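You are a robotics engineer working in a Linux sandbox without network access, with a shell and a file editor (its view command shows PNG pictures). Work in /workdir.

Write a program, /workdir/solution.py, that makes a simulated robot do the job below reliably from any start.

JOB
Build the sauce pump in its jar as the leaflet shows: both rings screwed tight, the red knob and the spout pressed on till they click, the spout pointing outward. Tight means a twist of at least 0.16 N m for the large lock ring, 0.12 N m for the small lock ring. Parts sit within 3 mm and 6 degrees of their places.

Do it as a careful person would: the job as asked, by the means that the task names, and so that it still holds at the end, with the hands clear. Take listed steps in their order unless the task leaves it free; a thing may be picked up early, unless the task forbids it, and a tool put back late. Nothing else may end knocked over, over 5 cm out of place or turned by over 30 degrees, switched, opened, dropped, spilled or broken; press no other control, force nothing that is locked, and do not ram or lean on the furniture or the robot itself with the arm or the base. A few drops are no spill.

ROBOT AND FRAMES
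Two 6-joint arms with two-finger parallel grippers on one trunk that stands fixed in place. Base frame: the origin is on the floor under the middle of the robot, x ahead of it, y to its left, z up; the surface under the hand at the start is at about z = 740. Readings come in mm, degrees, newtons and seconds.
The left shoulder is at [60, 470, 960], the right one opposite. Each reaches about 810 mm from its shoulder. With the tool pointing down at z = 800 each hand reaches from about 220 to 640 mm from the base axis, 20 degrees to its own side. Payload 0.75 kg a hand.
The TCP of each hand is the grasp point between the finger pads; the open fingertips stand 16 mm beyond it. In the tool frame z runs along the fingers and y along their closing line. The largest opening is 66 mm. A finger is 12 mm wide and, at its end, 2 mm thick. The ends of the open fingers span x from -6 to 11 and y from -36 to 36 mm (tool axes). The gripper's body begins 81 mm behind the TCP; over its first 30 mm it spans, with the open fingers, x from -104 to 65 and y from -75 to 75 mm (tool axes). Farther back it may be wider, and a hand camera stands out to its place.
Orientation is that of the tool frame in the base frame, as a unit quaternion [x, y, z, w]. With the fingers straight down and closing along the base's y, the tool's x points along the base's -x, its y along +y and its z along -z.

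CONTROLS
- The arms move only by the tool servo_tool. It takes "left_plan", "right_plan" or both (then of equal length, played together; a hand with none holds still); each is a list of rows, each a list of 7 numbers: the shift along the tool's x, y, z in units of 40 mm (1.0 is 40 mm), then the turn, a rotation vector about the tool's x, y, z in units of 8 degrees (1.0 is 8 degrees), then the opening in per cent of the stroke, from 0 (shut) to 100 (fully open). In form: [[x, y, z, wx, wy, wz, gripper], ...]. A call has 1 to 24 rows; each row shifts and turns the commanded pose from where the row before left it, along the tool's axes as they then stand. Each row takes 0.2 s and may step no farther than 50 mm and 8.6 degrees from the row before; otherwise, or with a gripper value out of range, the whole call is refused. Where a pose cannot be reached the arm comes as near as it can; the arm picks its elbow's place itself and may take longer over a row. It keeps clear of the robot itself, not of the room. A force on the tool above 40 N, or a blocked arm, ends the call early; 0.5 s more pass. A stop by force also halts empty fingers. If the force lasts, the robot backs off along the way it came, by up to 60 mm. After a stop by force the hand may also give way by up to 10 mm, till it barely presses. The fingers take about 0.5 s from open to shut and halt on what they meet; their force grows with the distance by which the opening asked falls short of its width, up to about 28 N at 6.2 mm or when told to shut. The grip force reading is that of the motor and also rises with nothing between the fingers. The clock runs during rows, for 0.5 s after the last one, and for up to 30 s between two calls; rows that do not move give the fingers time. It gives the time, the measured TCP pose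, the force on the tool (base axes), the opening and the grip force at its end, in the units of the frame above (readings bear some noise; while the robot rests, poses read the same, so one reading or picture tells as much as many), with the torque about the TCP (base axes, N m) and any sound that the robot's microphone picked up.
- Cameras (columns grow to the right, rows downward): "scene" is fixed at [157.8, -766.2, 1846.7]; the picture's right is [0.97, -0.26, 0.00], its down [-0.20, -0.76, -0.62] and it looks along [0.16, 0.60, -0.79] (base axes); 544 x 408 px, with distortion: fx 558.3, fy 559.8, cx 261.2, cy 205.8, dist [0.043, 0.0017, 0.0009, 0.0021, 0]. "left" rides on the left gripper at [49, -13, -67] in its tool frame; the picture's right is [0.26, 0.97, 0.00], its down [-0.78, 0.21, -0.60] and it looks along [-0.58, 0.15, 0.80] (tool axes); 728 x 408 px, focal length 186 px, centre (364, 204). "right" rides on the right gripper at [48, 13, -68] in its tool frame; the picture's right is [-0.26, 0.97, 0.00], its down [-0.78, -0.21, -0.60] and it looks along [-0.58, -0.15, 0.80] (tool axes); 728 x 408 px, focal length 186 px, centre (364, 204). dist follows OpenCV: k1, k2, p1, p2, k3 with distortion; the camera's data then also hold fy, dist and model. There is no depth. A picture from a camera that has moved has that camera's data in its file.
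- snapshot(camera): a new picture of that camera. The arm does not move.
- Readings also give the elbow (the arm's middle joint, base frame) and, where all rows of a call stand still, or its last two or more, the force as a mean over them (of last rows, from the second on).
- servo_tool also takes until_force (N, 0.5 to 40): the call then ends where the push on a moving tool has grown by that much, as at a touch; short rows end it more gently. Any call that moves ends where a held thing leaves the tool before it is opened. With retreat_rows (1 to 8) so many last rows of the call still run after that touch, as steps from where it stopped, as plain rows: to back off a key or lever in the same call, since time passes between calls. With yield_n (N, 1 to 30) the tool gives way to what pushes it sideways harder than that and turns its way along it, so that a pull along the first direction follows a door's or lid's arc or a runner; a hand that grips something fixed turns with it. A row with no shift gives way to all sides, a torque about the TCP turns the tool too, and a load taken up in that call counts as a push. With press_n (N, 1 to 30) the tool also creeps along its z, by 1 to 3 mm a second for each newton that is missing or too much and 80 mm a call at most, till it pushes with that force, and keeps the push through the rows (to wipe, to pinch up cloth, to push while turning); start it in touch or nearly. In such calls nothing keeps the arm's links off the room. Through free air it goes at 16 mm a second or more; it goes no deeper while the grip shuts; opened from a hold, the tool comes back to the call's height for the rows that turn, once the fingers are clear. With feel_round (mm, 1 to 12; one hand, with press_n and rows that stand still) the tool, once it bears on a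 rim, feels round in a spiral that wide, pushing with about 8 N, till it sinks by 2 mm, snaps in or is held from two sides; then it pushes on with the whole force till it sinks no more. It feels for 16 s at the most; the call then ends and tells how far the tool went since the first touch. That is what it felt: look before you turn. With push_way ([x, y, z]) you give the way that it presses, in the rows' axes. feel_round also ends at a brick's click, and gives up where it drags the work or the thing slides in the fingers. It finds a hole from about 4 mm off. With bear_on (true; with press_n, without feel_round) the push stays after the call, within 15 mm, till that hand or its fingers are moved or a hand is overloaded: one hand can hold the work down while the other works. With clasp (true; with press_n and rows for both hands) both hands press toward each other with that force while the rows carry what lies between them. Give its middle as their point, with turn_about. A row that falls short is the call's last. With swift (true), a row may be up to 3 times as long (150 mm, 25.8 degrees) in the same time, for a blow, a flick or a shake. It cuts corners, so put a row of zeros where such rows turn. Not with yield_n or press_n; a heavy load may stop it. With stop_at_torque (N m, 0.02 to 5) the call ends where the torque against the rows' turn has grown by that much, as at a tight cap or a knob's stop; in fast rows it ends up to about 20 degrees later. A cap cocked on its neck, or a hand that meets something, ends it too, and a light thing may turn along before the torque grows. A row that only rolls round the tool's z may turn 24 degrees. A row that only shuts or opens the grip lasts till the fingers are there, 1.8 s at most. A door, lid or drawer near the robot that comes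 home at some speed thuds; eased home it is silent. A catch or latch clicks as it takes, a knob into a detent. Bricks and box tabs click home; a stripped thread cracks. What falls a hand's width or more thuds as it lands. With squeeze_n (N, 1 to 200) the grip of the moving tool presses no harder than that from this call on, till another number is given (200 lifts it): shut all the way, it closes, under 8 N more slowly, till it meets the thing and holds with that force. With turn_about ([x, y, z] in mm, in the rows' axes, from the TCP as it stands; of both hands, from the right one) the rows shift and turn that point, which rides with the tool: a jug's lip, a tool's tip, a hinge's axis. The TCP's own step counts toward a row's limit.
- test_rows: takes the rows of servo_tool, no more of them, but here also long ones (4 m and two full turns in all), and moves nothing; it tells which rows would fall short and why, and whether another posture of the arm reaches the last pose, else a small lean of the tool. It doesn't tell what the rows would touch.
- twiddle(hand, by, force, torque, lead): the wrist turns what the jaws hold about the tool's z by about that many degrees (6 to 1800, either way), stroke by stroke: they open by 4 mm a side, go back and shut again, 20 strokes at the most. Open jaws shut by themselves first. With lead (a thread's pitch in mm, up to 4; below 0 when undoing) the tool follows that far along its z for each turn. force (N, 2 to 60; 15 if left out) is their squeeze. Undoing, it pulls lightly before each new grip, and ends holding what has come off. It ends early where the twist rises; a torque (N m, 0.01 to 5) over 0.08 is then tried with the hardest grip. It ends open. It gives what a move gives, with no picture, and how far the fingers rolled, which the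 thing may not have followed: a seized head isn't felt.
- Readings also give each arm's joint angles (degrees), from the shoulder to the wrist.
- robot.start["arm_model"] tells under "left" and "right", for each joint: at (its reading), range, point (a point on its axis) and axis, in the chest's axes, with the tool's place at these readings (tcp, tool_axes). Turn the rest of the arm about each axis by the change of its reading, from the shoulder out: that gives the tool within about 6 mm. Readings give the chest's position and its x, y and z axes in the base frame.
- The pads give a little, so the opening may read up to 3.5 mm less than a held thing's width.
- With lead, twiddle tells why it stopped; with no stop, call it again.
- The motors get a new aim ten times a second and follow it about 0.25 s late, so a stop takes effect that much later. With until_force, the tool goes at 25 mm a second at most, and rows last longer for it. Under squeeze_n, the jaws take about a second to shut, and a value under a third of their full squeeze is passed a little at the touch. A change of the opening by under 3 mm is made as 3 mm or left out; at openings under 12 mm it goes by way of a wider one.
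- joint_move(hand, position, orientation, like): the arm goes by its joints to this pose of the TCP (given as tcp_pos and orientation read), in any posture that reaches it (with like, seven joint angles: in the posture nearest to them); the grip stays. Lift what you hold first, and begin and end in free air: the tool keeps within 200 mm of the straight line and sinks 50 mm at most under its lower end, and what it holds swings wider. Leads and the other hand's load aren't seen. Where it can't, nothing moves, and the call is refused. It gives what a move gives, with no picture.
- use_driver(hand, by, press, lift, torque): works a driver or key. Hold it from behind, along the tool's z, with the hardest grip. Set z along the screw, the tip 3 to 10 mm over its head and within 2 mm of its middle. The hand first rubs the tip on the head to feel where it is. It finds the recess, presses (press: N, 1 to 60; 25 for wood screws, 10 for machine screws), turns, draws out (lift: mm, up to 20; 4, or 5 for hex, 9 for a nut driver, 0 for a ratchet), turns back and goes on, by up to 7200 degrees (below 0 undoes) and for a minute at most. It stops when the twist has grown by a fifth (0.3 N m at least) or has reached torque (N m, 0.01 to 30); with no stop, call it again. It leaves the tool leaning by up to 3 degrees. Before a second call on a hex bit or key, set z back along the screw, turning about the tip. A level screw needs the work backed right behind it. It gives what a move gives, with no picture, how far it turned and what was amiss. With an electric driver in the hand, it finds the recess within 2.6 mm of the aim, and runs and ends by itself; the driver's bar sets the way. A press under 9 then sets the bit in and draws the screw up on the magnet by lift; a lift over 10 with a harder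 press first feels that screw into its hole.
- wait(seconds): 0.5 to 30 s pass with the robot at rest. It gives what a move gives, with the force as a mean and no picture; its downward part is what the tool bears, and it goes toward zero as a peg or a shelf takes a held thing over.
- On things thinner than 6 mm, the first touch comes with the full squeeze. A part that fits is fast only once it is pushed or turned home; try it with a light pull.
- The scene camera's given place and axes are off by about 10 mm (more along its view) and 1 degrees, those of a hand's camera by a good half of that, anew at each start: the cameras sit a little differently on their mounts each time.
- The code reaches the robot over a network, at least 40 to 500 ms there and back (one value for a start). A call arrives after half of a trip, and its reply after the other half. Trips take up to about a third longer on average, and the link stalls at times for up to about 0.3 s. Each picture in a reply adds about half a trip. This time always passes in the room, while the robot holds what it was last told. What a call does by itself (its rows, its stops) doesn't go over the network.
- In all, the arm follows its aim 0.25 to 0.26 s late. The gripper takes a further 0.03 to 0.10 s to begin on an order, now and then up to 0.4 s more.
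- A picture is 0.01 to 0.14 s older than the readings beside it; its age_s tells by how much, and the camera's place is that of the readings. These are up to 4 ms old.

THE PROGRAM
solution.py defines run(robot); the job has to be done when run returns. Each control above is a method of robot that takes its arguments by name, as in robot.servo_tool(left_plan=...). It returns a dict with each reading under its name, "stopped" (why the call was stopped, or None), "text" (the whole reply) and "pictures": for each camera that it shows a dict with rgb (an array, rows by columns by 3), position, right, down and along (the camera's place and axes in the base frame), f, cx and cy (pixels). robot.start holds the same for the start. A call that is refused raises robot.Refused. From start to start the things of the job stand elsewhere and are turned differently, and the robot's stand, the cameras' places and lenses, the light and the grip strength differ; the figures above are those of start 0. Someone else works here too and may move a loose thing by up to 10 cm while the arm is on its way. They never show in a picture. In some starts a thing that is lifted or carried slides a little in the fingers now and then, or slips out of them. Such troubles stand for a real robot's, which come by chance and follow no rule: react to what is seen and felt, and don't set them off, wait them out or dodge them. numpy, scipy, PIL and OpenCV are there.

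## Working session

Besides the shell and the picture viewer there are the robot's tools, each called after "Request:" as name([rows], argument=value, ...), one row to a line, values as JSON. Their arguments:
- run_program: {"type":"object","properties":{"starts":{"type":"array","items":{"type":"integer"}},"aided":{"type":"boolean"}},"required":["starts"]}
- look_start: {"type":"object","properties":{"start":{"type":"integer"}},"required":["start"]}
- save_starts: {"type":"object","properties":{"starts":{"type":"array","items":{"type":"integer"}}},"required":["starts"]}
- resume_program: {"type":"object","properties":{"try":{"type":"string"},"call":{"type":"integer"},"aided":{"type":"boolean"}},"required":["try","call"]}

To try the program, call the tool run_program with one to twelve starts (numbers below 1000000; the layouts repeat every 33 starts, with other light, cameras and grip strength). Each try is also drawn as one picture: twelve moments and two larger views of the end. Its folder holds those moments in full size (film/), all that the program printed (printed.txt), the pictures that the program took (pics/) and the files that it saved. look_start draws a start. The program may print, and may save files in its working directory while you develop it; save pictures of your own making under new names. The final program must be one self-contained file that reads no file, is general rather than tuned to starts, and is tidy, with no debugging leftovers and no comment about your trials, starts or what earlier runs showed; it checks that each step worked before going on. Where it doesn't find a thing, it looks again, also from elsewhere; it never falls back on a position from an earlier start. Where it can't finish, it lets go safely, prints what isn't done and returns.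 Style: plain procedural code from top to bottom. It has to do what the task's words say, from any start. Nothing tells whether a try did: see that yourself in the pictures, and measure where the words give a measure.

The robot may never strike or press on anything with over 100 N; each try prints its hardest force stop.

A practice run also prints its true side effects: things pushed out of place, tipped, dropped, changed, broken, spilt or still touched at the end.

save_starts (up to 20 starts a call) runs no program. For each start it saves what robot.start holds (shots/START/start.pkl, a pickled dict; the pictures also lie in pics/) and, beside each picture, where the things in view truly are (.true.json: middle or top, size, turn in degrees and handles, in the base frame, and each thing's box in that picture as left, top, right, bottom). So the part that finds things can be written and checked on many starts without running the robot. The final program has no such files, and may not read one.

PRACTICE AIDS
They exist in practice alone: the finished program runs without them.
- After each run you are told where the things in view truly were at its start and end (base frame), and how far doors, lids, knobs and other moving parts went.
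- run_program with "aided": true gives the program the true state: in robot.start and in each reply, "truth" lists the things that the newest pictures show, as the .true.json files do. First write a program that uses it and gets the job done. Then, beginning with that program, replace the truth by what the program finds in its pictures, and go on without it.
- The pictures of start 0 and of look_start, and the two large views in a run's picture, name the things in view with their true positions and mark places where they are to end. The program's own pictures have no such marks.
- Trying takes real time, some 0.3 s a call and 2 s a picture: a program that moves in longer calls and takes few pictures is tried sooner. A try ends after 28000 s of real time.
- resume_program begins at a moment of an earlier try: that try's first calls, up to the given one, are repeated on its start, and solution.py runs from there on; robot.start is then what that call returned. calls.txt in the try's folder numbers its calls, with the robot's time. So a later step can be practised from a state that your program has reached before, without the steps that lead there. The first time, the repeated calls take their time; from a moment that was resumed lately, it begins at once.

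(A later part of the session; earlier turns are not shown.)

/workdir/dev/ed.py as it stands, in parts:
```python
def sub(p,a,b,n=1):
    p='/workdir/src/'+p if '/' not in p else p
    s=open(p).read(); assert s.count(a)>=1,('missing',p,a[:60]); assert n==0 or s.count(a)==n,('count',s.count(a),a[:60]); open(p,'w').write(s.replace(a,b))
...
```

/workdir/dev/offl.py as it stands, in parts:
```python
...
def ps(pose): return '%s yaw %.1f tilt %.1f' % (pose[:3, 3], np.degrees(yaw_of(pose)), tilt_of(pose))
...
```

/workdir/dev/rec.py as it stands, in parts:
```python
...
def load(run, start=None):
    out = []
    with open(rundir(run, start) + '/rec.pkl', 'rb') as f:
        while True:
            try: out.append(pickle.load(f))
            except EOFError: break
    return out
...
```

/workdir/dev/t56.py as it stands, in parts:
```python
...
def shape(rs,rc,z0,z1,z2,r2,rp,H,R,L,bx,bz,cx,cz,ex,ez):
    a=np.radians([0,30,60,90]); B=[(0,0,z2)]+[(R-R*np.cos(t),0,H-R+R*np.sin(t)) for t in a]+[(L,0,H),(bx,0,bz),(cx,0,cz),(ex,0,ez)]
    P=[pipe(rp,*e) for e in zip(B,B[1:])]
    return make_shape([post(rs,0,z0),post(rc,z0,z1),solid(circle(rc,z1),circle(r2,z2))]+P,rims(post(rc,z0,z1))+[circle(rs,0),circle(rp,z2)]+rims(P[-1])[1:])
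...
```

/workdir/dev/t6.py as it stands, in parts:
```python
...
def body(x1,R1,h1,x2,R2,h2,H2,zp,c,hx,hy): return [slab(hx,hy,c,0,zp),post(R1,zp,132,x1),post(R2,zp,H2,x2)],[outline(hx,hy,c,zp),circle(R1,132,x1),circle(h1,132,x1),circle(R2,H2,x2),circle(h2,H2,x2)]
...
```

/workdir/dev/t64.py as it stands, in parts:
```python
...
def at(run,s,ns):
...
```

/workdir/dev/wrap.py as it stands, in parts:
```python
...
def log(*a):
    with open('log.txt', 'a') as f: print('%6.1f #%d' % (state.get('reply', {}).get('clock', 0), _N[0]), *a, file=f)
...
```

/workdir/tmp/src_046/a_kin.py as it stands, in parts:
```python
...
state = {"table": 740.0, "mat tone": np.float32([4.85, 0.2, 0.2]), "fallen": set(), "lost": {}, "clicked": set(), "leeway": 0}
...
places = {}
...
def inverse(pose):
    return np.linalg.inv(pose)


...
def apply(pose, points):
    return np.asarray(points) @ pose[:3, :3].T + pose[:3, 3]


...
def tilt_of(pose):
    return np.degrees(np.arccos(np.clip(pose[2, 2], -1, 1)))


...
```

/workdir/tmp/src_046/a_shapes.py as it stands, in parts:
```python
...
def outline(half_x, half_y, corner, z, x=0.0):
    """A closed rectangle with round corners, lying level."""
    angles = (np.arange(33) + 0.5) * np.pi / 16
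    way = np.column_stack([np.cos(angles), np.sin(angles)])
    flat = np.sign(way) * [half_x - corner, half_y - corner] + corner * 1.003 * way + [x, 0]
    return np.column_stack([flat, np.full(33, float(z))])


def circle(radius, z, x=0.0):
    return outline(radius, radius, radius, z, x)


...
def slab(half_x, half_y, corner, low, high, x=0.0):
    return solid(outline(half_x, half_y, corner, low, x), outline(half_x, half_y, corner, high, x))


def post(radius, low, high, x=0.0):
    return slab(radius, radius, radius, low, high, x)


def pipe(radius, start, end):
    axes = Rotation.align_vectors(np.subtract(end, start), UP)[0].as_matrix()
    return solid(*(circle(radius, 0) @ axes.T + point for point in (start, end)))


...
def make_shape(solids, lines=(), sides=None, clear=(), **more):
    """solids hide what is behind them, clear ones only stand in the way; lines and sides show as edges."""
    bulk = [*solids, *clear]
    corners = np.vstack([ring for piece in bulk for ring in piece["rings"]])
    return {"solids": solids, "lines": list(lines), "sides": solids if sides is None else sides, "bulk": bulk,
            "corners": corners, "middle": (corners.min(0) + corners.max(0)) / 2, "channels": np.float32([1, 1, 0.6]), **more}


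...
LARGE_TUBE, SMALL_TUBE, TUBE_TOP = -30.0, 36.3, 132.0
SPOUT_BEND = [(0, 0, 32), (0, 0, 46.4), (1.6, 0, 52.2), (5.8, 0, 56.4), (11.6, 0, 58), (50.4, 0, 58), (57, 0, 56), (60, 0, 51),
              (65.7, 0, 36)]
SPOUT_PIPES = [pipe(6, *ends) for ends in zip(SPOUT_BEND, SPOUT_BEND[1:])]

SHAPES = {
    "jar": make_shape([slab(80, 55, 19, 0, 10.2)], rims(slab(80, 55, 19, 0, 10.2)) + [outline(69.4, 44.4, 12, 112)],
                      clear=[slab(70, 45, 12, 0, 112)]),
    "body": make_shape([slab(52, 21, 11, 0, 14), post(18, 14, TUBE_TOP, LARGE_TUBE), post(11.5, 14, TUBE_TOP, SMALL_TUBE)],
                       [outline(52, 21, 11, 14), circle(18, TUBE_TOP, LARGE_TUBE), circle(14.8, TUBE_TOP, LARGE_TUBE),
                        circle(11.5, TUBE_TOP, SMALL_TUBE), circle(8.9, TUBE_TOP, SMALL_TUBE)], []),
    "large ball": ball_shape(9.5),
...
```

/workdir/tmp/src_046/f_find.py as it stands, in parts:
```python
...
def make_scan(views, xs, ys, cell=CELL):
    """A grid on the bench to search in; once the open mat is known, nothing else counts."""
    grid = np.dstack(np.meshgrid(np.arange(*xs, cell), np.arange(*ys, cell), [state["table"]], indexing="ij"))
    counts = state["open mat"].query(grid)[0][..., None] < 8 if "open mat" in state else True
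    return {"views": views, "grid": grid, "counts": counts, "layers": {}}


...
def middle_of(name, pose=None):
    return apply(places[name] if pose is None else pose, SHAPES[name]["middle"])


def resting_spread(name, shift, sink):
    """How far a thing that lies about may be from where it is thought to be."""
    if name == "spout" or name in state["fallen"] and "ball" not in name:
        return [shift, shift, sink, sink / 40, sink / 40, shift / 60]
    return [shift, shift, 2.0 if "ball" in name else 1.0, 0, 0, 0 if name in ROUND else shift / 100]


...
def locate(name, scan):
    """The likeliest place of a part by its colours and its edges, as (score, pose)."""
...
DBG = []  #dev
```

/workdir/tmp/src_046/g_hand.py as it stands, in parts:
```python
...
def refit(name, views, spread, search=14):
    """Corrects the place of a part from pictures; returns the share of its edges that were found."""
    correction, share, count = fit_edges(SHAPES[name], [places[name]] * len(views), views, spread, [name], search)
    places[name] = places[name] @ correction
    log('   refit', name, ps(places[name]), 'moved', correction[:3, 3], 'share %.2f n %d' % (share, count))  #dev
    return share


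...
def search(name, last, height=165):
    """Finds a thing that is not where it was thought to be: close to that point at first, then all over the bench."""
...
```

```bash
cd /workdir; cat > dev/t70.py <<'E'
import re,glob,numpy as np
for f in sorted(glob.glob('/workdir/runs/0[34]*_start*/log.txt')):
    L=open(f).read().split('\n'); cur=None
    for l in L:
        m=re.search(r'PICK (\S+( ball| ring| collar)?) (left|right) cost (\S+) \[(.*?)\] yaw (\S+) tilt (\S+)',l)
        if m:
            if cur: print(cur)
            cur=None
            if m.group(1)=='body': cur=f.split('/')[-2]+' '+l.split()[1]+' toolyaw %s lean %.0f'%(m.group(6),180-float(m.group(7))); ty=float(m.group(6)); by=None; got=False
            continue
        if not cur: continue
        m=re.search(r'refit body \[.*?\] yaw (\S+) tilt (\S+)',l)
        if m and not got: by=float(m.group(1)); bt=float(m.group(2))
        if 'width' in l and not got and by is not None:
            got=True; cur+=' closing-vs-long %3.0f tilt %.0f w %s |'%(abs((ty+90-by+90)%180-90),bt,l.split()[3])
        m=re.search(r'in hand body \[(.*?)\] \[(.*?)\]',l)
        if m: cur+=' (%.0f,%.0f)'%(float(m.group(1).split()[2]),float(m.group(2).split()[1]))
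        m=re.search(r'GATE body.*tilt (\d+)',l)
        if m: cur+=' GATE tilt '+m.group(1)
        if 'left the tool' in l and 'TROUBLE' in l: cur+=' DROP'
        if 'PARK body' in l: cur+=' park'
    if cur: print(cur)
E
python dev/t70.py | cut -c1-170
```

```text
031_start99 #46 toolyaw 152.9 lean 12 closing-vs-long  60 tilt 0 w 35.7 | (-0,0) (-0,0) (0,-0)
032_start99 #46 toolyaw 152.9 lean 12
032_start99 #59 toolyaw 152.8 lean 12 closing-vs-long  60 tilt 0 w 35.7 | (-0,0) (-0,0) (0,-0)
035_start100 #118 toolyaw 129.5 lean 0
035_start100 #128 toolyaw 129.3 lean 0
035_start100 #138 toolyaw 129.5 lean 0
035_start100 #148 toolyaw 129.4 lean 0
035_start100 #158 toolyaw 129.4 lean 0
035_start103 #102 toolyaw -173.3 lean 24 closing-vs-long  75 tilt 0 w 34.4 | (-1,-1) (1,0) (-0,0)
035_start104 #126 toolyaw 163.3 lean 12 closing-vs-long  30 tilt 0 w 35.6 | (0,-0)
035_start99 #46 toolyaw 152.9 lean 12
035_start99 #59 toolyaw 152.8 lean 12
035_start99 #71 toolyaw 152.9 lean 12 closing-vs-long  60 tilt 0 w 35.7 | (0,0) (-0,0) (0,0)
036_start100 #107 toolyaw 129.5 lean 0 closing-vs-long  90 tilt 0 w 35.6 | (-0,-4) (-0,-2) (1,-3) GATE tilt 3
036_start103 #87 toolyaw 171.8 lean 33 closing-vs-long  90 tilt 0 w 35.6 | (-0,-1) (0,-4) (1,-2) GATE tilt 1
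036_start104 #105 toolyaw 148.4 lean 33 closing-vs-long  45 tilt 0 w 34.6 | (1,0) (0,0) (0,-0) GATE tilt 1
036_start106 #121 toolyaw 153.8 lean 12 closing-vs-long  30 tilt 0 w 35.6 | (-1,-1) (0,0) (1,0) GATE tilt 0
036_start108 #177 toolyaw 174.7 lean 0 closing-vs-long  60 tilt 0 w 35.6 | (0,-0) (0,7) (0,0) GATE tilt 1
036_start99 #46 toolyaw 152.9 lean 12 closing-vs-long  60 tilt 0 w 35.7 | (-0,0) (-0,0) (-0,-0) GATE tilt 1
038_start100 #111 toolyaw 129.5 lean 0 closing-vs-long  90 tilt 0 w 35.6 | (-1,-4) (0,-2) (1,-3) GATE tilt 3
038_start103 #86 toolyaw 171.8 lean 33 closing-vs-long  90 tilt 0 w 35.6 | (1,-2) (-0,-5) (-0,-1) GATE tilt 2
038_start104 #105 toolyaw 148.1 lean 33 closing-vs-long  45 tilt 0 w 34.6 | (0,-0) (1,0) (0,0) GATE tilt 1
038_start106 #107 toolyaw 153.8 lean 12 closing-vs-long  30 tilt 0 w 35.6 | (0,-0) (1,0) (0,0) GATE tilt 0
038_start107 #88 toolyaw 161.1 lean 0 closing-vs-long  59 tilt 0 w 35.7 | (-1,-0) (-0,1) (-0,0) GATE tilt 1
038_start99 #46 toolyaw 152.9 lean 12 closing-vs-long  60 tilt 0 w 35.7 | (0,0) (-0,0) (0,0) GATE tilt 2
040_start108 #250 toolyaw 174.7 lean 12 closing-vs-long  60 tilt 0 w 35.6 | (1,-0)
040_start111 #141 toolyaw 155.5 lean 33 closing-vs-long  14 tilt 0 w 34.6 | (0,0)
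040_start113 #158 toolyaw 142.6 lean 24 closing-vs-long  44 tilt 0 w 34.8 | (-1,-2)
040_start117 #48 toolyaw 177.6 lean 33 closing-vs-long  14 tilt 0 w 34.4 | (2,2)
040_start125 #258 toolyaw 162.0 lean 12 closing-vs-long  75 tilt 0 w 34.7 | (0,-1)
041_start100 #126 toolyaw 129.4 lean 0 closing-vs-long  90 tilt 0 w 35.6 | (0,-3) (0,-2) (-0,-3) GATE tilt 3
041_start104 #107 toolyaw 148.0 lean 33 closing-vs-long  45 tilt 0 w 34.6 | (-0,-0) (-0,0) (-0,-0) GATE tilt 1
041_start106 #109 toolyaw 153.7 lean 12 closing-vs-long  30 tilt 0 w 35.6 | (-0,-0) (-0,0) (-0,0) GATE tilt 0
041_start99 #48 toolyaw 152.9 lean 12 closing-vs-long  60 tilt 0 w 35.7 | (-0,1) (-0,0) (0,0) GATE tilt 2
042_start101 #48 toolyaw 165.5 lean 41 closing-vs-long  15 tilt 0 w 34.6 | (-0,1) park (-0,0)
042_start101 #68 toolyaw -104.8 lean 41 closing-vs-long  78 tilt 0 w 34.7 | (0,-0) (-1,2) (0,0) park (-0,-0)
042_start101 #112 toolyaw -120.1 lean 0 closing-vs-long  60 tilt 0 w 35.6 | (-0,-1) (-0,0) (0,0) GATE tilt 0
042_start103 #109 toolyaw 156.8 lean 33 closing-vs-long  75 tilt 0 w 34.4 | (0,-1) (-0,0) (-0,-0) GATE tilt 1
042_start105 #129 toolyaw 159.2 lean 24 closing-vs-long  30 tilt 0 w 35.7 | (0,-1) (0,-0) (-0,0) GATE tilt 1
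042_start107 #90 toolyaw 161.0 lean 0 closing-vs-long  59 tilt 0 w 35.7 | (0,1) (-1,6) (0,0) GATE tilt 1
042_start111 #154 toolyaw 140.5 lean 33 closing-vs-long   0 tilt 0 w 35.6 | (-0,-1) (-0,0) (0,0) (-0,0) park (-0,-0)
042_start111 #202 toolyaw 148.9 lean 0 closing-vs-long  15 tilt 0 w 34.6 | (0,-1) (0,-0) (-0,-0) GATE tilt 1
042_start117 #92 toolyaw 177.7 lean 33 closing-vs-long  14 tilt 0 w 34.4 | (-0,-1) (-1,3) (0,-0) GATE tilt 3
042_start120 #109 toolyaw 123.1 lean 48 closing-vs-long   0 tilt 0 w 35.6 | (-0,1) (-0,0) (-0,0) GATE tilt 2
043_start105 #129 toolyaw 159.0 lean 24 closing-vs-long  30 tilt 0 w 35.7 | (-0,-1) (0,0) (0,-0) GATE tilt 1
043_start107 #90 toolyaw 161.0 lean 0 closing-vs-long  59 tilt 0 w 35.7 | (0,-0) (-0,0) (0,0) GATE tilt 1
043_start110 #108 toolyaw 148.3 lean 41 closing-vs-long  15 tilt 0 w 34.6 | (-0,1) (-0,0) (-0,-0) GATE tilt 2
043_start111 #159 toolyaw 140.5 lean 33 closing-vs-long   0 tilt 0 w 35.6 | (-0,-1) (-0,-0) (0,0) GATE tilt 0
043_start117 #93 toolyaw 177.7 lean 33 closing-vs-long  14 tilt 0 w 34.4 | (-0,-1) (-4,2) (-0,-0) GATE tilt 2
043_start120 #109 toolyaw 123.2 lean 48 closing-vs-long   0 tilt 0 w 35.6 | (-0,1) (-0,0) (-0,0) GATE tilt 1
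044_start108 #195 toolyaw 174.8 lean 0 closing-vs-long  60 tilt 0 w 35.6 | (0,1) (0,1) (-0,0) GATE tilt 1
044_start109 #109 toolyaw 152.7 lean 24 closing-vs-long  60 tilt 0 w 35.5 | (-0,-1) (0,-0) (-0,0) GATE tilt 0
044_start113 #113 toolyaw 172.6 lean 12 closing-vs-long  75 tilt 0 w 34.5 | (0,-1) (-1,0) (-0,0) park (1,-1)
044_start113 #170 toolyaw 75.0 lean 0 closing-vs-long   0 tilt 0 w 35.6 | (0,-0) (0,-0) (0,-0) GATE tilt 0
044_start116 #91 toolyaw 176.4 lean 12 closing-vs-long  30 tilt 0 w 35.5 | (-0,-1) (0,-0) (-2,-2) GATE tilt 0
044_start118 #48 toolyaw 140.8 lean 0 closing-vs-long  15 tilt 0 w 34.6 | (-0,-1) park (0,-0)
044_start118 #130 toolyaw 89.5 lean 0 closing-vs-long  30 tilt 0 w 35.7 | (-0,-0) (-0,0) (-0,0) GATE tilt 1
045_start102 #150 toolyaw -146.5 lean 0 closing-vs-long  75 tilt 0 w 34.5 | (-0,-0) (-1,0) (-0,0) GATE tilt 0
045_start112 #104 toolyaw -172.7 lean 12 closing-vs-long  90 tilt 0 w 35.6 | (-0,3) (-1,2) (-0,1) GATE tilt 2
045_start114 #137 toolyaw 151.4 lean 33 closing-vs-long  44 tilt 0 w 34.6 | (0,0) (0,-0) (0,-0) GATE tilt 0
045_start115 #69 toolyaw 134.8 lean 0 closing-vs-long  60 tilt 0 w 35.5 | (0,-1) park (0,-3)
045_start115 #131 toolyaw -164.8 lean 0 closing-vs-long  15 tilt 0 w 34.5 | (-0,-1) (0,0) (0,-0) GATE tilt 1
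045_start119 #129 toolyaw 177.6 lean 24 closing-vs-long  15 tilt 0 w 34.7 | (0,-1) (0,1) (-0,0) GATE tilt 1
045_start121 #140 toolyaw -19.1 lean 42 closing-vs-long  60 tilt 0 w 35.7 | (0,1) (0,-0) (-0,0) GATE tilt 0
046_start107 #90 toolyaw 161.1 lean 0 closing-vs-long  59 tilt 0 w 35.7 | (0,-1) (0,1) (0,0) GATE tilt 1
046_start112 #91 toolyaw -172.7 lean 12 closing-vs-long  90 tilt 0 w 35.6 | (-0,2) (-0,2) (-0,2) GATE tilt 2
046_start116 #123 toolyaw 176.4 lean 12 closing-vs-long  30 tilt 0 w 35.5 | (-0,-1) (0,-0) (0,-0) GATE tilt 1
047_start122 #123 toolyaw 178.4 lean 0 closing-vs-long   1 tilt 0 w 35.7 | (-0,-0) (-0,-0) (-1,-0) GATE tilt 1
047_start123 #108 toolyaw 150.5 lean 33 closing-vs-long  30 tilt 0 w 35.6 | (0,-0) (-0,0) (-0,-0) GATE tilt 1
047_start124 #140 toolyaw 134.9 lean 0 closing-vs-long  29 tilt 0 w 35.6 | (0,0) (3,0) (0,-0) GATE tilt 1
047_start125 #109 toolyaw 86.9 lean 0 closing-vs-long   0 tilt 0 w 35.7 | (0,-0) (0,-0) (-0,0) GATE tilt 0
047_start126 #130 toolyaw 171.5 lean 33 closing-vs-long   1 tilt 0 w 35.6 | (-0,-1) (-4,0) (0,-0) GATE tilt 1
047_start127 #112 toolyaw 162.9 lean 33 closing-vs-long  60 tilt 0 w 35.7 | (-0,-1) (-2,-4) (0,-3) GATE tilt 0
048_start122 #122 toolyaw 178.6 lean 0 closing-vs-long   1 tilt 0 w 35.7 | (-0,-0) (-1,-0) (1,0) GATE tilt 1
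048_start124 #127 toolyaw 133.5 lean 0 closing-vs-long  30 tilt 0 w 35.6 | (-0,-0) (0,0) (-0,0) GATE tilt 1
049_start124 #128 toolyaw 133.5 lean 0 closing-vs-long  30 tilt 0 w 35.6 | (-0,-1) (-0,0) (-0,0) GATE tilt 1
049_start128 #154 toolyaw 135.0 lean 33 closing-vs-long  88 tilt 0 w 35.7 | (0,1) (1,0) (-1,12) GATE tilt 19 (0,17) (-25,1) GATE tilt 36
049_start129 #67 toolyaw -129.1 lean 12 closing-vs-long  45 tilt 0 w 34.6 | (0,-0) park (0,-0)
049_start129 #110 toolyaw 179.9 lean 0 closing-vs-long  15 tilt 0 w 34.6 | (-0,-0) DROP
049_start129 #132 toolyaw 141.3 lean 31 closing-vs-long   0 tilt 84 w 35.6 | (-0,-1) park DROP
049_start129 #155 toolyaw 152.7 lean 35 closing-vs-long   3 tilt 85 w 31.0 |
049_start129 #174 toolyaw 150.7 lean 34 closing-vs-long   1 tilt 85 w 31.4 |
049_start129 #193 toolyaw 151.5 lean 35 closing-vs-long   1 tilt 86 w 30.7 |
049_start129 #212 toolyaw 151.0 lean 34 closing-vs-long   1 tilt 85 w 31.4 |
049_start130 #175 toolyaw 135.9 lean 48 closing-vs-long  14 tilt 0 w 34.6 | (-1,2) (-2,-2) (-0,-1) GATE tilt 4
049_start131 #135 toolyaw 148.3 lean 41 closing-vs-long  15 tilt 0 w 34.6 | (-0,3) (-0,0) (0,0) GATE tilt 4
049_start141 #171 toolyaw 174.3 lean 0 closing-vs-long  60 tilt 0 w 35.6 | (-0,-0) (0,-0) (-0,0) GATE tilt 1
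```

```bash
cd /workdir/dev; cat slips.py | head -40; cat hist.py | head -30; cat ../src/h_jar.py
```

```text
"""slips.py run : in-hand motion by the truth"""
from show import *
import os
run=int(sys.argv[1])
for d in sorted(glob.glob('../runs/%03d_start*'%run)):
    s=int(d.split('start')[-1]); R=load(run,s); prev={h:None for h in HANDS}; n=0; t0=0
    for i,r in enumerate(R[1:],1):
        if 'clock' not in r or not r.get('truth'): continue
        restore_at(R,i)
        for h in HANDS:
            name=arms[h]['load']
            if not name: prev[h]=None; continue
            T=true_pose(h,joints_for(h,read_pose(r,h))); m=apply(T@arms[h]['grip'],SHAPES[name]['middle'])
            ts=[t for t in r['truth'] if NAMES.get(t['name'])==name or 'collar' in name and 'collar' in t['name']]
            if not ts: continue
            t=min(ts,key=lambda t:np.linalg.norm(t['centre']-m)); c=np.array(t['centre'],float)
            if prev[h] is None: n+=1; t0=r['clock']; prev[h]=(apply(inverse(T),c),t['tilt'],T); continue
            p,tl,T0=prev[h]; dz=(c-apply(T,p))[2]
            if abs(dz)>3 and name!='spout' or abs(dz)>6: print(s,r['n'],r['tag'],'after %.1f s'%(r['clock']-t0),'dz %.1f'%dz,'tilt',tl,t['tilt'],'F',r[h+'_wrist_force'])
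            prev[h]=(apply(inverse(T),c),t['tilt'],T)
    print(s,'picks',n)
"""hist.py run start name.. : changes of the truth"""
from rec import *
import sys
R=load(int(sys.argv[1]),int(sys.argv[2])); last={}
a,b=[int(x) for x in sys.argv[3:5]]
for r in R:
    out=[]
    for t in r.get('truth') or []:
        if any(k in t['name'] for k in sys.argv[5:]):
            v=tuple(t['centre'])+(t['yaw'],t['tilt'])
            if a<=r['n']<=b and (t['name'] not in last or abs(np.subtract(v,last[t['name']])).max()>0.9): out.append('%s %s'%(t['name'].split()[-1],' '.join('%g'%x for x in v))); last[t['name']]=v
    if out: print(r['n'],r['tag'],'|'.join(out))
# ---------------------------------------------------------------- bringing the jar within reach

# A hand that points straight down works this far from its shoulder.
UPRIGHT_REACH = 548.0
# For the bulky parts: how far from a shoulder they are easily taken and put, how steeply it gets harder,
# and what it costs to pass them to the other hand.
BULKY = {"lid": (590, 545, 30, 6), "body": (620, 570, 24, 3)}


def station_cost(jar):
    """How awkward the building is with the jar here, counted in extra moves of a part; endless if a ring could not be turned."""
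    tubes = shoulder_distances(apply(jar, [[SMALL_TUBE, 0, 0], [-SMALL_TUBE, 0, 0]])).min(0).max()
    if tubes > UPRIGHT_REACH or mat_margin(apply(jar, SHAPES["jar"]["lines"][0])).min() < -6:
        return np.inf
    names = [name for name in GRIPS if name in places]
    take_within, put_within, steepness, handing_over = np.array([BULKY.get(name, (660, 610, 14, 1.3)) for name in names]).T
    taking = 0.4 * (shoulder_distances(np.array([places[name][:3, 3] for name in names])) / take_within) ** 14
    putting = 0.4 * (shoulder_distances(jar[:3, 3])[:, None] / put_within) ** steepness
    return (tubes / 545) ** 16 + np.minimum((taking + putting).min(0), handing_over + taking.min(0) + putting.min(0)).sum()


def track_of(shift):
    """The space that the jar's base sweeps, in the jar's frame."""
    base = SHAPES["jar"]["lines"][0][:, :2]
    corners = np.vstack([base, base + (shift @ places["jar"][:3, :3])[:2]])
    corners = corners[ConvexHull(corners).vertices]
    return solid(*(np.column_stack([corners, np.full(len(corners), z)]) for z in (-50.0, 300.0)))


def in_the_way(shift, clouds):
    """The things, given as flat clouds of points in the jar's frame, that the jar would come too near to on its way."""
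    track, start, names = [track_of(shift)], [track_of(0 * UP)], []
    for name, cloud in clouds.items():
        passed = gap(cloud, track) < min(gap(cloud, start) - 1, 15)
        if passed or name in GRIPS and gap(cloud - shift @ places["jar"][:3, :3], start) < 22:
            names.append(name)
    return names


def pinch_for(shift):
    """A hand and a grasp on the jar's rim, from which the pull runs through the jar's middle."""
    jar, best = places["jar"], (np.inf, None, None)
    way, points = unit(shift @ jar[:3, :3])[:2], obstacles("jar")
    for axis, half, flat in ((0, 68.5, 22), (1, 43.5, 46)):
        aside = way[1 - axis] * half / max(abs(way[axis]), 1e-3)
        point = np.r_[np.roll([np.sign(way[axis]) * half, np.clip(aside, -flat, flat)], axis), 94]
        for hand in HANDS if abs(aside) < flat + 22 else []:
            for heading in (90 - 90 * axis, 270 - 90 * axis):
                for lean in LEANS:
                    grasp = grasp_at(point, pointing(heading, lean))
                    cost = sum(pose_cost(hand, shifted(jar, share * shift) @ grasp, rise, 34, points) for share, rise in ((0, 46), (1, 40)))
                    best = min(best, (cost + (lean / 32) ** 2 + max(abs(aside) - flat, 0) / 6, hand, grasp), key=lambda found: found[0])
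    return best


def choose_station(movable, slid):
    """Where to slide the jar: the shift, the parts to be moved first, the hand and its grasp; None if it can stay."""
    jar, options = places["jar"], []
    clouds = {"clutter": state["clutter"], **{name: apply(pose, skin(name)[::3]) for name, pose in places.items() if name != "jar"}}
    clouds = {name: apply(inverse(jar), cloud) * [1, 1, 0] for name, cloud in clouds.items()}
    for spot in make_scan([], (270, 520), (-300, 300), 12)["grid"].reshape(-1, 3):
        shift = (spot - jar[:3, 3]) * [1, 1, 0]
        cost = max(station_cost(shifted(jar, shift + miss * unit(shift))) for miss in (-8, 12))
        if cost < np.inf:
            names = in_the_way(shift, clouds)
            if set(names) <= movable:
                options.append((cost + len(names) + np.linalg.norm(shift) / 200 + 1 + 3 * slid, shift, names))
    for cost, shift, names in sorted(options, key=lambda option: option[0]):
        if cost > station_cost(jar):
            break
        cost, hand, grasp = pinch_for(shift)
        if cost < np.inf:
            return shift, names, hand, grasp
    if station_cost(jar) == np.inf:
        raise RuntimeError("there is no way to bring the jar within reach")
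    return None


def slide_jar(hand, grasp, shift):
    """The jar is too heavy to carry: the hand takes part of its weight and draws it along."""
    TAG[0] = 'slide'; log('SLIDE', hand, shift, ps(places["jar"] @ grasp))  #dev
    if not reach_for(hand, "jar", grasp, 30):
        return False
    if set_opening(hand, 0, squeeze_n=200) < 8:
        start, force = true_pose(hand), 9 * UP + 5 * unit(shift)
        for share in np.r_[np.linspace(0, 1, int(np.linalg.norm(shift) / 22) + 2), 1]:
            stopped = move(hand, shifted(start, share * shift), stride=8, force=force)
            miss = start[:3, 3] + share * shift - true_pose(hand)[:3, 3]
            log('   slid %.2f' % share, miss, 'force', force, 'read', arms[hand]["force"], arms[hand]["width"])  #dev
            force = force + 0.15 * miss * [1, 1, 0]
            if stopped or np.linalg.norm(miss) > 50 or not 0.8 < arms[hand]["width"] < 10:
                break
        move(hand, make_pose([*true_pose(hand)[:2, 3], start[2, 3]], start[:3, :3]), stride=8, force=0 * UP)
        places["jar"] = shifted(places["jar"], (true_pose(hand) - start)[:3, 3] * [1, 1, 0])
    set_opening(hand, 26, rows=2)
    back_off(hand, 50)
    if sighted(hand, "jar") > 14:
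        search("jar", middle_of("jar"))
    return True


def place_jar():
    """Clears the way for the jar and slides it to where the hands can work on it."""
    movable, slid = set(GRIPS), False
    for _ in range(16):
        station = choose_station(movable, slid)
        if station is None:
            return
        shift, names, hand, grasp = station
        log('STATION', places["jar"][:3, 3] + shift, names, hand)  #dev
        track = [apply(shifted(places["jar"], share * shift), skin("jar")) for share in (0.25, 0.5, 0.75, 1)]
        if not names:
            slid |= slide_jar(hand, grasp, shift)
            continue
        name = uppermost(max(names, key=lambda name: np.ptp(SHAPES[name]["corners"], axis=0).max()))
        if not park(name, track):
            movable.discard(name)
    raise RuntimeError("the jar is not within reach")
```

```bash
cd /workdir; for d in runs/03[6-9]_* runs/04[1-9]_*; do n=$(grep -c " width " $d/log.txt); t=$(grep TROUBLE $d/log.txt | sed 's/.*TROUBLE //; s/stopped in row [0-9]* ([a-z]* hand)://; s/; the commanded.*//; s/the [a-z]* hand was stopped: //' | cut -c1-44 | uniq | head -5 | tr '\n' '|'); c=$(grep CHECKPOINT $d/log.txt | tail -1 | sed 's/.*CHECKPOINT//'); [ -n "$t" ] && echo "$(basename $d) picks $n last$c :: $t"; done; ls -d runs/03[6-9]_* runs/04[1-9]_* | wc -l; cat runs/03[6-9]_*/log.txt runs/04[1-9]_*/log.txt | grep -c " width "; grep -B6 "held thing left" runs/0[34]*/log.txt | grep -E "in hand|>> " | grep -B1 ">>" | cut -c1-120
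```

```text
042_start101 picks 19 last knob :: the jar is not where it was|the large ring does not get tight|
042_start105 picks 63 last second collar :: the spout cannot be picked up|
042_start107 picks 20 last knob :: the large ring is not in the fingers|the spout does not show in its place| the held thing left the tool|the spout does not sit right|
042_start110 picks 0 last :: the spout is not to be seen|
042_start111 picks 20 last second collar :: the jar is not where it was|the spout does not go in|the spout does not sit right|the spout does not show in its place|the spout cannot be picked up|
042_start117 picks 18 last knob :: the spout does not show in its place|
042_start120 picks 17 last knob :: the spout does not show in its place|
043_start107 picks 21 last second collar ::  the held thing left the tool|the spout has not clicked|
044_start108 picks 19 last second collar :: the small ring is not in the fingers| the held thing left the tool|the spout cannot be picked up|
044_start113 picks 20 last knob :: the jar is not where it was|the first collar does not go in|
044_start118 picks 19 last knob :: the first collar does not go in|
045_start102 picks 20 last knob :: the spout has not clicked|the knob is not in the fingers|
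045_start114 picks 21 last knob :: the lid is not in the fingers|the spout has not clicked|
047_start124 picks 11 last bush :: the lid does not show in its place|the lid is not to be seen|the large ring does not show in its place|the large ring is not to be seen|the large ring cannot be picked up|
047_start127 picks 17 last knob :: the lid does not show in its place|the small ring does not get tight|
048_start122 picks 10 last body :: the spout does not point outward|
048_start124 picks 11 last body :: the spout does not point outward|
049_start128 picks 19 last knob :: the body does not show in its place|the body is not to be seen|
049_start129 picks 8 last survey ::  the held thing left the tool|the body is not in the fingers|
63
988
runs/036_start102/log.txt- 115.8 #58    in hand spout [ 0.48 -0.71 -1.31] [ 0.37 -0.19  0.26] share 0.38 n 184
runs/036_start102/log.txt: 115.8 #59    >> servo_tool stopped in row 6 (right hand): the held thing left the tool; the c
runs/036_start104/log.txt: 615.3 #337    >> servo_tool stopped in row 3 (left hand): the held thing left the tool; the c
runs/042_start107/log.txt: 415.0 #290    >> servo_tool stopped in row 4 (right hand): the held thing left the tool; the 
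runs/042_start107/log.txt- 912.0 #632    in hand spout [ 0.79 -0.74  0.41] [-0.23 -0.9   0.9 ] share 0.27 n 196
runs/042_start107/log.txt: 912.0 #633    >> servo_tool stopped in row 13 (right hand): the held thing left the tool; the
runs/043_start107/log.txt- 416.9 #302    in hand large ring [ 0.38 -0.05 -0.12] [ 0.1  -1.24  0.01] share 0.40 n 165
runs/043_start107/log.txt: 416.9 #303    >> servo_tool stopped in row 5 (right hand): the held thing left the tool; the 
runs/044_start108/log.txt: 166.9 #96    >> servo_tool stopped in row 4 (right hand): the held thing left the tool; the c
runs/044_start108/log.txt-1115.3 #622    in hand spout [ 0.14 -0.02 -0.11] [-0.1   1.09 -0.31] share 0.43 n 188
runs/044_start108/log.txt:1115.3 #623    >> servo_tool stopped in row 5 (right hand): the held thing left the tool; the 
runs/045_start102/log.txt- 880.1 #641    >> servo_tool None ['stops so far: 1, the hardest at 41 N']
runs/045_start102/log.txt- 881.1 #642    >> servo_tool None ['stops so far: 1, the hardest at 41 N']
runs/045_start102/log.txt- 882.0 #643    >> servo_tool None ['stops so far: 1, the hardest at 41 N']
runs/045_start102/log.txt: 883.4 #644    >> servo_tool stopped in row 1 (right hand): the held thing left the tool; the 
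runs/045_start114/log.txt: 525.5 #301    >> servo_tool stopped in row 4 (left hand): the held thing left the tool; the c
runs/049_start129/log.txt- 227.8 #120    in hand body [ 0.3   0.19 -0.03] [ 0.09 -0.31  0.06] share 0.43 n 192
runs/049_start129/log.txt: 227.8 #121    >> servo_tool stopped in row 9 (right hand): the held thing left the tool; the 
runs/049_start129/log.txt- 277.4 #142    in hand body [-0.13  0.12 -0.07] [-0.45 -1.15  0.01] share 0.49 n 83
runs/049_start129/log.txt: 277.4 #143    >> servo_tool stopped in row 6 (right hand): the held thing left the tool; the 
```

```bash
cd /workdir; cat src/b_cam.py; grep -n "def shoulder_load" -A12 src/a_kin.py; cat dev/e20.py; cat dev/t64.py | head -30
```

```text
# ---------------------------------------------------------------- pictures

def place_view(view):
    view["tool"] = true_pose(view["hand"], view["joints"])
    view["pose"] = view["tool"] @ arms[view["hand"]]["mount"]
    return view


def pixel_rays(view, pixels):
    flat = (np.asarray(pixels, float) - view["centre"]) / view["f"]
    return unit(np.concatenate([flat, np.ones_like(flat[..., :1])], -1))


def project(view, points):
    local = (points - view["pose"][:3, 3]) @ view["pose"][:3, :3]
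    return local[..., :2] / np.maximum(local[..., 2:], 1e-3) * view["f"] + view["centre"]


def sample(image, pixels):
    pixels = pixels.astype(np.float32)
    return cv2.remap(image, pixels[..., 0], pixels[..., 1], cv2.INTER_LINEAR, borderMode=cv2.BORDER_REPLICATE)


def tones(view):
    """The picture as log brightness, green over red and green over blue."""
    if "tones" not in view:
        red, green, blue = np.log(cv2.GaussianBlur(view["rgb"].astype(np.float32), (0, 0), 0.6) + 25).transpose(2, 0, 1)
        view["tones"] = np.dstack([0.3 * red + 0.5 * green + 0.2 * blue, green - red, green - blue])
    return view["tones"]


@cache
def finger_solids(width):
    solids = []
    for side in (1, -1):
        rings = [np.array([[x, side * (width / 2 + y), z] for x, y in
                           ((back, inner), (front, inner), (front, outer), (back, outer))])
                 for z, back, front, inner, outer in FINGER]
        solids += [solid(low, high) for low, high in zip(rings[1:], rings)]
    return solids


def mask_of(view, things):
    """1 where the picture shows something else than the things, each given as (pose, solids)."""
    mask = np.ones(view["rgb"].shape[:2], np.uint8)
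    for pose, solids in things:
        for piece in solids:
            corners = apply(pose, np.vstack(piece["rings"]))
            corners = project(view, corners[(corners - view["pose"][:3, 3]) @ view["pose"][:3, 2] > 1])
            if len(corners):
                cv2.fillConvexPoly(mask, cv2.convexHull(np.clip(corners, -9000, 9000).round().astype(np.int32)), 0)
    return cv2.erode(mask, np.ones((7, 7)))


def finger_mask(view):
    if "clear" not in view:
        view["clear"] = mask_of(view, [(view["tool"], finger_solids(view["width"]))])
    return view["clear"]


# ---------------------------------------------------------------- fitting shapes to edges

def hidden(points, eye, solids, margin):
    """Which points have one of the convex solids, grown by the margin, between them and the eye."""
    result = np.zeros(len(points), bool)
    for piece in solids:
        normals, offsets = piece["planes"][:, :3], piece["planes"][:, 3] - margin
        here, there = points @ normals.T + offsets, normals @ eye + offsets
        share = here / np.where(here == there, 1e-9, here - there)
        result |= np.where(here > there, share, 0).max(1).clip(0) < np.where(here <= there, share, 1).min(1).clip(None, 1)
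    return result


def along(line, spacing):
    """Evenly spaced points of a polyline, with its direction at each."""
    lengths = np.r_[0, np.cumsum(np.linalg.norm(np.diff(line, axis=0), axis=1))]
    count = int(np.clip(lengths[-1] / spacing, 2, 70))
    places = (np.arange(count) + 0.5) / count * lengths[-1]
    before, after = (np.array([np.interp(places + step, lengths, axis) for axis in line.T]).T for step in (-0.5, 0.5))
    return np.hstack([(before + after) / 2, unit(after - before)])


def visible_edges(shape, pose, view, names):
    """Points and directions of the shape's edges that the view can show, in the shape's frame."""
    eye = apply(inverse(pose), view["pose"][:3, 3])
    spacing = max(1.5, 3 * np.linalg.norm(eye - shape["middle"]) / view["f"])
    lines = list(shape["lines"])
    for piece in shape["sides"]:
        low, high = piece["rings"]
        facing = piece["planes"][:-2] @ np.r_[eye, 1] > 0
        lines += [np.array([low[k], high[k]]) for k in np.flatnonzero(facing != np.roll(facing, 1))]
    if "mirror" in shape:
        axis = unit(unit(eye - shape["middle"]) + pose[2, :3])
        lines.append(shape["middle"] + shape["mirror"] * (0.6 * axis + Rotation.align_vectors(axis, UP)[0].apply(circle(0.8, 0))))
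    edges = np.vstack([along(line, spacing) for line in lines])
    if "mirror" not in shape:
        edges = edges[~hidden(edges[:, :3], eye, shape["solids"], -0.25)]
    for name, (place, solids) in {"fingers": (view["tool"], finger_solids(view["width"])), **view["things"]}.items():
        if name not in names:
            local = inverse(place)
            edges = edges[~hidden(apply(local @ pose, edges[:, :3]), apply(local, view["pose"][:3, 3]), solids, 0.7)]
    pixels = project(view, apply(pose, edges[:, :3]))
    return edges[((pixels > 3) & (pixels < np.array(view["rgb"].shape[1::-1]) - 4)).all(1)]


def edge_profiles(shape, pose, view, names, reach, frame):
    """For each edge point: how its picture moves with the pose, and the contrast across the edge."""
    edges = visible_edges(shape, pose, view, names)
    points = edges[:, :3]
    pixels = project(view, apply(pose, points))
    way = unit(project(view, apply(pose, points + 0.1 * edges[:, 3:])) - pixels)
    across = way[:, ::-1] * [1, -1]
    slopes = [((project(view, apply(pose @ nudge(frame, step), points)) - pixels) * across).sum(1) / 1e-4
              for step in np.eye(6) * 1e-4]
    steps = np.arange(-2 * reach - 1, 2 * reach + 2) / 2
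    if len(points) == 0:
        return np.zeros((0, 6)), np.zeros((0, len(steps) - 2))
    places = pixels[:, None] + across[:, None] * steps[:, None]
    values = sum(sample(tones(view), places + shift * way[:, None]) for shift in (-1, 0, 1)) / 3
    return np.array(slopes).T, np.linalg.norm((values[:, 2:] - values[:, :-2]) * shape["channels"], axis=2)


def fit_edges(shape, poses, views, spread, names, search, frame=None):
    """Moves the shape of the named things, posed for each view, onto the edges in the pictures.

    spread is how far it may be off, along and about the axes of the frame, or else of the room.
    Returns the correction, the share of edge points that were found, and their number.
    """
    frame = make_pose(0 * UP, poses[0][:3, :3].T) if frame is None else frame
    spread, moved = np.asarray(spread, float) + 1e-6, np.zeros(6)
    random = np.random.default_rng(0)
    for stage, reach in enumerate((search, 5, 4) if search else (5, 4)):
        found = [edge_profiles(shape, pose @ nudge(frame, moved), view, names, reach, frame)
                 for pose, view in zip(poses, views)]
        slopes, contrast = np.vstack([f[0] for f in found]) * spread, np.vstack([f[1] for f in found])
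        if len(slopes) < 8:
            return np.eye(4), 0.0, 0
        strength = contrast ** 2 / (contrast ** 2 + 0.07 ** 2)
        rows, offsets, guess = np.arange(len(slopes)), np.arange(-2 * reach, 2 * reach + 1) / 2, np.zeros(6)
        if search and stage == 0:
            some = rows[:: 1 + len(rows) // 400]
            crowd = np.zeros((1, 6))
            for width, blur in ((1, reach / 4), (0.4, reach / 6), (0.15, reach / 12), (0.05, 1)):
                smooth = ndimage.gaussian_filter1d(strength, blur) - ndimage.gaussian_filter1d(strength, 4 * blur + 4)
                smooth[:, [0, -1]] = 0
                crowd = np.vstack([crowd, np.resize(crowd, (900, 6)) + width * random.normal(size=(900, 6))])
                columns = np.clip(2 * (crowd @ slopes[some].T + reach) + 0.5, 0, 4 * reach).astype(int)
                crowd = crowd[np.argsort(0.002 * (crowd ** 2).sum(1) - smooth[some, columns].mean(1))[:20]]
            guess = crowd[0]
        for scale in (1.5, 1.0, 0.7, 0.7):
            weighted = np.sqrt(contrast) * np.exp(-0.5 * ((offsets - (slopes @ guess)[:, None]) / (1.5 * scale)) ** 2)
            weighted[:, 1:-1] *= (contrast[:, 1:-1] >= contrast[:, 2:]) & (contrast[:, 1:-1] > contrast[:, :-2])
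            best = weighted[:, 1:-1].argmax(1) + 1
            before, peak, after = (contrast[rows, best + k] for k in (-1, 0, 1))
            target = offsets[best] + np.clip(0.25 * (after - before) / np.maximum(2 * peak - before - after, 1e-6), -0.3, 0.3)
            support = strength[rows, best] / (1 + ((target - slopes @ guess) / scale) ** 2) ** 2
            weights = support * 0.5
            guess = np.linalg.solve(slopes.T @ (slopes * weights[:, None]) + np.eye(6), slopes.T @ (weights * target) - moved / spread)
        moved += guess * spread
    return nudge(frame, moved), support.mean(), len(support)


142:def shoulder_load(hand, pose, name):
143-    """What the arm and a part weigh on the shoulder, in kg mm; it can lift about 1050."""
144-    points = np.array([elbow_of(hand, joints_for(hand, pose)), pose[:3, 3] - HAND * pose[:3, 2], pose[:3, 3]])
145-    return np.linalg.norm((points - arms[hand]["shoulder"])[:, :2], axis=1) @ [0.77, 0.7, 0.28 + WEIGHTS.get(name, 0.05)]
146-
147-
148-def reach_margin(hand, pose):
149-    """Degrees to the nearest limit: of a joint, the stretched elbow, the shoulder's strength or the robot's stand."""
150-    joints = readings_for(hand, pose)
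151-    stretch = joints[2] + min(arms[hand]["offsets"][2], 0) - ELBOW_OFFSET - np.radians(11)
152-    margin = np.degrees(min(stretch, (joints - JOINT_LOW).min(), (JOINT_HIGH - joints).min()))
153-    if arms[hand]["load"] in WEIGHTS:
154-        margin = min(margin, (1035 - shoulder_load(hand, pose, arms[hand]["load"])) / 10)
def main(robot):
    look_round(robot); rng = np.random.default_rng(start_number())
    for name in rng.permutation(list(STEPS)):
        name = str(name)
        try:
            t = truth_of(name)
            if name != 'spout' and t['tilt'] > 20 and 'ball' not in name or np.linalg.norm(t['centre'] - middle_of(name)) > 25: log('SKIP', name); continue
            goals = [shifted(p, 150 * UP) for p in turns_of(places[name])]
            way = plan(name, places[name], goals, 4)
            if not way or not pick(name, way): continue
            hand = way['hand']; p0 = true_pose(hand)
            goal = raised(hand, make_pose([380, 0, 0], pointing(-50 if hand == 'left' else 50, 20)), 975 + (100 if name in ('body', 'rod') else 0))
            cmds = commands_along(hand, route(hand, goal), 25.0, 0 * UP)
            rows = rows_through(hand, cmds)[:24]; k = int(rng.integers(1, max(2, min(9, len(rows) - 2))))
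            for r in rows[k:]: r[6] = min(100.0, 100 * (arms[hand]['width'] + 4.5) / STROKE)
            TAG[0] = 'drop ' + name
            take_readings(robot.servo_tool(**{hand + '_plan': rows[:k + 4]})); forget_command(hand); arms[hand]['load'] = None; arms[hand]['opening'] = STROKE
            here = true_pose(hand)[:3, 3]; before = places.pop(name); take_readings(robot.wait(seconds=2))
            last = (here + p0[:3, 3]) / 2 * [1, 1, 0] + [0, 0, 745]
            outward = unit((last - arms[hand]["shoulder"]) * [1, 1, 0]); heading = np.degrees(np.arctan2(outward[1], outward[0]))
            TAG[0] = 'seek ' + name
            for back, aside, swing in ((110, 0, 0), (50, 70, -35), (50, -70, 35), (0, 0, 0)):
                view_from(hand, last - back * outward + aside * np.cross(UP, outward), 165, heading + swing, 15)
            places[name] = before; t = truth_of(name); del places[name]
            log('DROP', name, 'row', k, 'from', p0[:3, 3], 'hand', here, 'now', t['centre'], 'tilt', t['tilt'], 'yaw', t['yaw'])
            r = np.ptp(SHAPES[name]['corners'], axis=0).max() / 2
            state['clutter'] = np.vstack([state['clutter'], *[circle(r, z) + np.array(t['centre']) for z in (0, min(r, 30))]])
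            checkpoint('drop ' + name)
        except RuntimeError as e:
            log('ERR', name, e)
            for h in HANDS:
                if arms[h]['load']: arms[h]['load'] = None; set_opening(h, STROKE); back_off(h, 80)
from offl import *
def log(*a): print(*a)
def say_truth(*a): pass
G=seen_on_pump.__globals__; G['log']=log; G['say_truth']=say_truth
def at(run,s,ns):
    R=load(run,s); rob=_Rob() if False else None
    class Rob: pass
    rob=Rob(); rob.start=R[0]; places.clear(); built.clear(); start_arms(rob)
    import glob
    cks=sorted(glob.glob(rundir(run,s)+'/ck_*.pkl'),key=lambda p:int(p.split('_')[-1][:-4])); st=pickle.load(open(cks[0],'rb'))[0]; state.update(st)
    V=[]
    for n in ns:
        r=R[n]; q=next(x for x in R[n::-1] if 'clock' in x)
        for h in HANDS: arms[h].update(r['arms'][h])
        places.clear(); places.update(r['places']); built[:]=r['built']; take_readings(q)
        h=next(iter(r['pictures'])); V.append(view_of(h,r['pictures'][h]))
    return V
if __name__=='__main__':
    for run,s,ns,name in ((44,116,(317,319),'large ring'),(47,124,(499,501),'large ring'),(47,127,(283,285),'lid'),(47,122,(357,359),'large ring')):
        V=at(run,s,ns); print(run,s,seen_on_pump(name,V), sits(name,9))
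```

```bash
cd /workdir; cp -r src tmp/src_049; cd dev; cat > /tmp/ed1.py <<'E'
from ed import *
sub('a_shapes.py','''SPOUT_PIPES = [pipe(6, *ends) for ends in zip(SPOUT_BEND, SPOUT_BEND[1:])]
''','''SPOUT_PIPES = [pipe(6, *ends) for ends in zip(SPOUT_BEND, SPOUT_BEND[1:])]
BODY = [slab(52, 21, 11, 0, 14), post(18, 14, TUBE_TOP, LARGE_TUBE), post(11.5, 14, TUBE_TOP, SMALL_TUBE)]
BODY_RIMS = [outline(52, 21, 11, 14), circle(18, TUBE_TOP, LARGE_TUBE), circle(14.8, TUBE_TOP, LARGE_TUBE),
             circle(11.5, TUBE_TOP, SMALL_TUBE), circle(8.9, TUBE_TOP, SMALL_TUBE)]
''')
sub('a_shapes.py','''make_shape([slab(52, 21, 11, 0, 14), post(18, 14, TUBE_TOP, LARGE_TUBE), post(11.5, 14, TUBE_TOP, SMALL_TUBE)],
                       [outline(52, 21, 11, 14), circle(18, TUBE_TOP, LARGE_TUBE), circle(14.8, TUBE_TOP, LARGE_TUBE),
                        circle(11.5, TUBE_TOP, SMALL_TUBE), circle(8.9, TUBE_TOP, SMALL_TUBE)], []),''','''make_shape(BODY, BODY_RIMS, [], lying=make_shape(BODY, [*BODY_RIMS, outline(52, 21, 11, 0)], BODY[1:])),''')
sub('b_cam.py','''    eye = apply(inverse(pose), view["pose"][:3, 3])
    spacing''','''    shape = shape.get("lying", shape) if tilt_of(pose) > 45 else shape
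    eye = apply(inverse(pose), view["pose"][:3, 3])
    spacing''')
E
python /tmp/ed1.py 2>&1 || (cp /tmp/ed1.py ./_e.py; python _e.py); cat > t71.py <<'E'
from t64 import *
import time
R=load(49,129)
def snaps(a,b): return [r['n'] for r in R[a:b+1] if r.get('pictures')]
for a,b,c in ((124,132,(134,136)),(148,155,(157,159)),(167,174,(176,178))):
    V=at(49,129,snaps(a,b)); state['fallen'].add('body'); places.pop('body',None)
    tr=[t for t in next(r for r in R[b::-1] if r.get('truth'))['truth'] if 'body' in t['name']][0]
    last=np.array(tr['centre'],float); t0=time.time(); DBG.clear()
    sc,p=locate('body',make_scan(V,last[0]+[-140,140],last[1]+[-140,140]))
    print(len(V),'score %.2f'%sc,ps(p),'mid',middle_of('body',p).round(1),'truth',tr['centre'],tr['tilt'],tr['yaw'],'%.1f s'%(time.time()-t0))
    for n in c:
        V=at(49,129,[n]); places['body']=p; state['fallen'].add('body'); refit('body',V,resting_spread('body',4,0.7)); p=places['body']; print('   mid',middle_of('body').round(1))
E
python t71.py
```

```text
Traceback (most recent call last):
  File "/tmp/ed1.py", line 1, in <module>
    from ed import *
ModuleNotFoundError: No module named 'ed'
4 score 0.33 [ 366.64 -206.57  760.21] yaw -128.6 tilt 81.7 mid [ 417.7 -247.3  769.7] truth [414.0, -244.0, 770.0] 82 -128.0 6.3 s
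   refit body [ 366.83 -207.08  759.91] yaw -128.3 tilt 82.2 moved [0.28 0.36 0.41] share 0.49 n 282
   mid [ 418.1 -247.6  768.8]
   refit body [ 366.81 -207.08  759.98] yaw -128.2 tilt 82.2 moved [ 0.01 -0.07 -0.  ] share 0.49 n 288
   mid [ 418.1 -247.6  768.9]
4 score 0.45 [ 385.64 -210.44  760.34] yaw -120.7 tilt 77.8 mid [ 441.2 -243.2  774.3] truth [437.0, -241.0, 774.0] 78 -120.0 6.1 s
   refit body [ 385.78 -210.82  759.85] yaw -120.5 tilt 78.2 moved [0.25 0.55 0.19] share 0.46 n 278
   mid [ 441.4 -243.6  773.4]
   refit body [ 385.65 -211.22  759.72] yaw -120.5 tilt 78.2 moved [0.42 0.14 0.07] share 0.43 n 282
   mid [ 441.3 -244.1  773.2]
4 score 0.47 [ 386.19 -209.72  760.37] yaw -120.7 tilt 77.8 mid [ 441.7 -242.5  774.3] truth [438.0, -240.0, 774.0] 78 -120.0 5.0 s
   refit body [ 386.33 -210.09  759.91] yaw -120.4 tilt 78.2 moved [0.25 0.52 0.2 ] share 0.44 n 277
   mid [ 442.  -242.8  773.4]
   refit body [ 386.29 -210.33  759.66] yaw -120.5 tilt 78.1 moved [0.23 0.26 0.04] share 0.46 n 286
   mid [ 441.9 -243.1  773.3]
```

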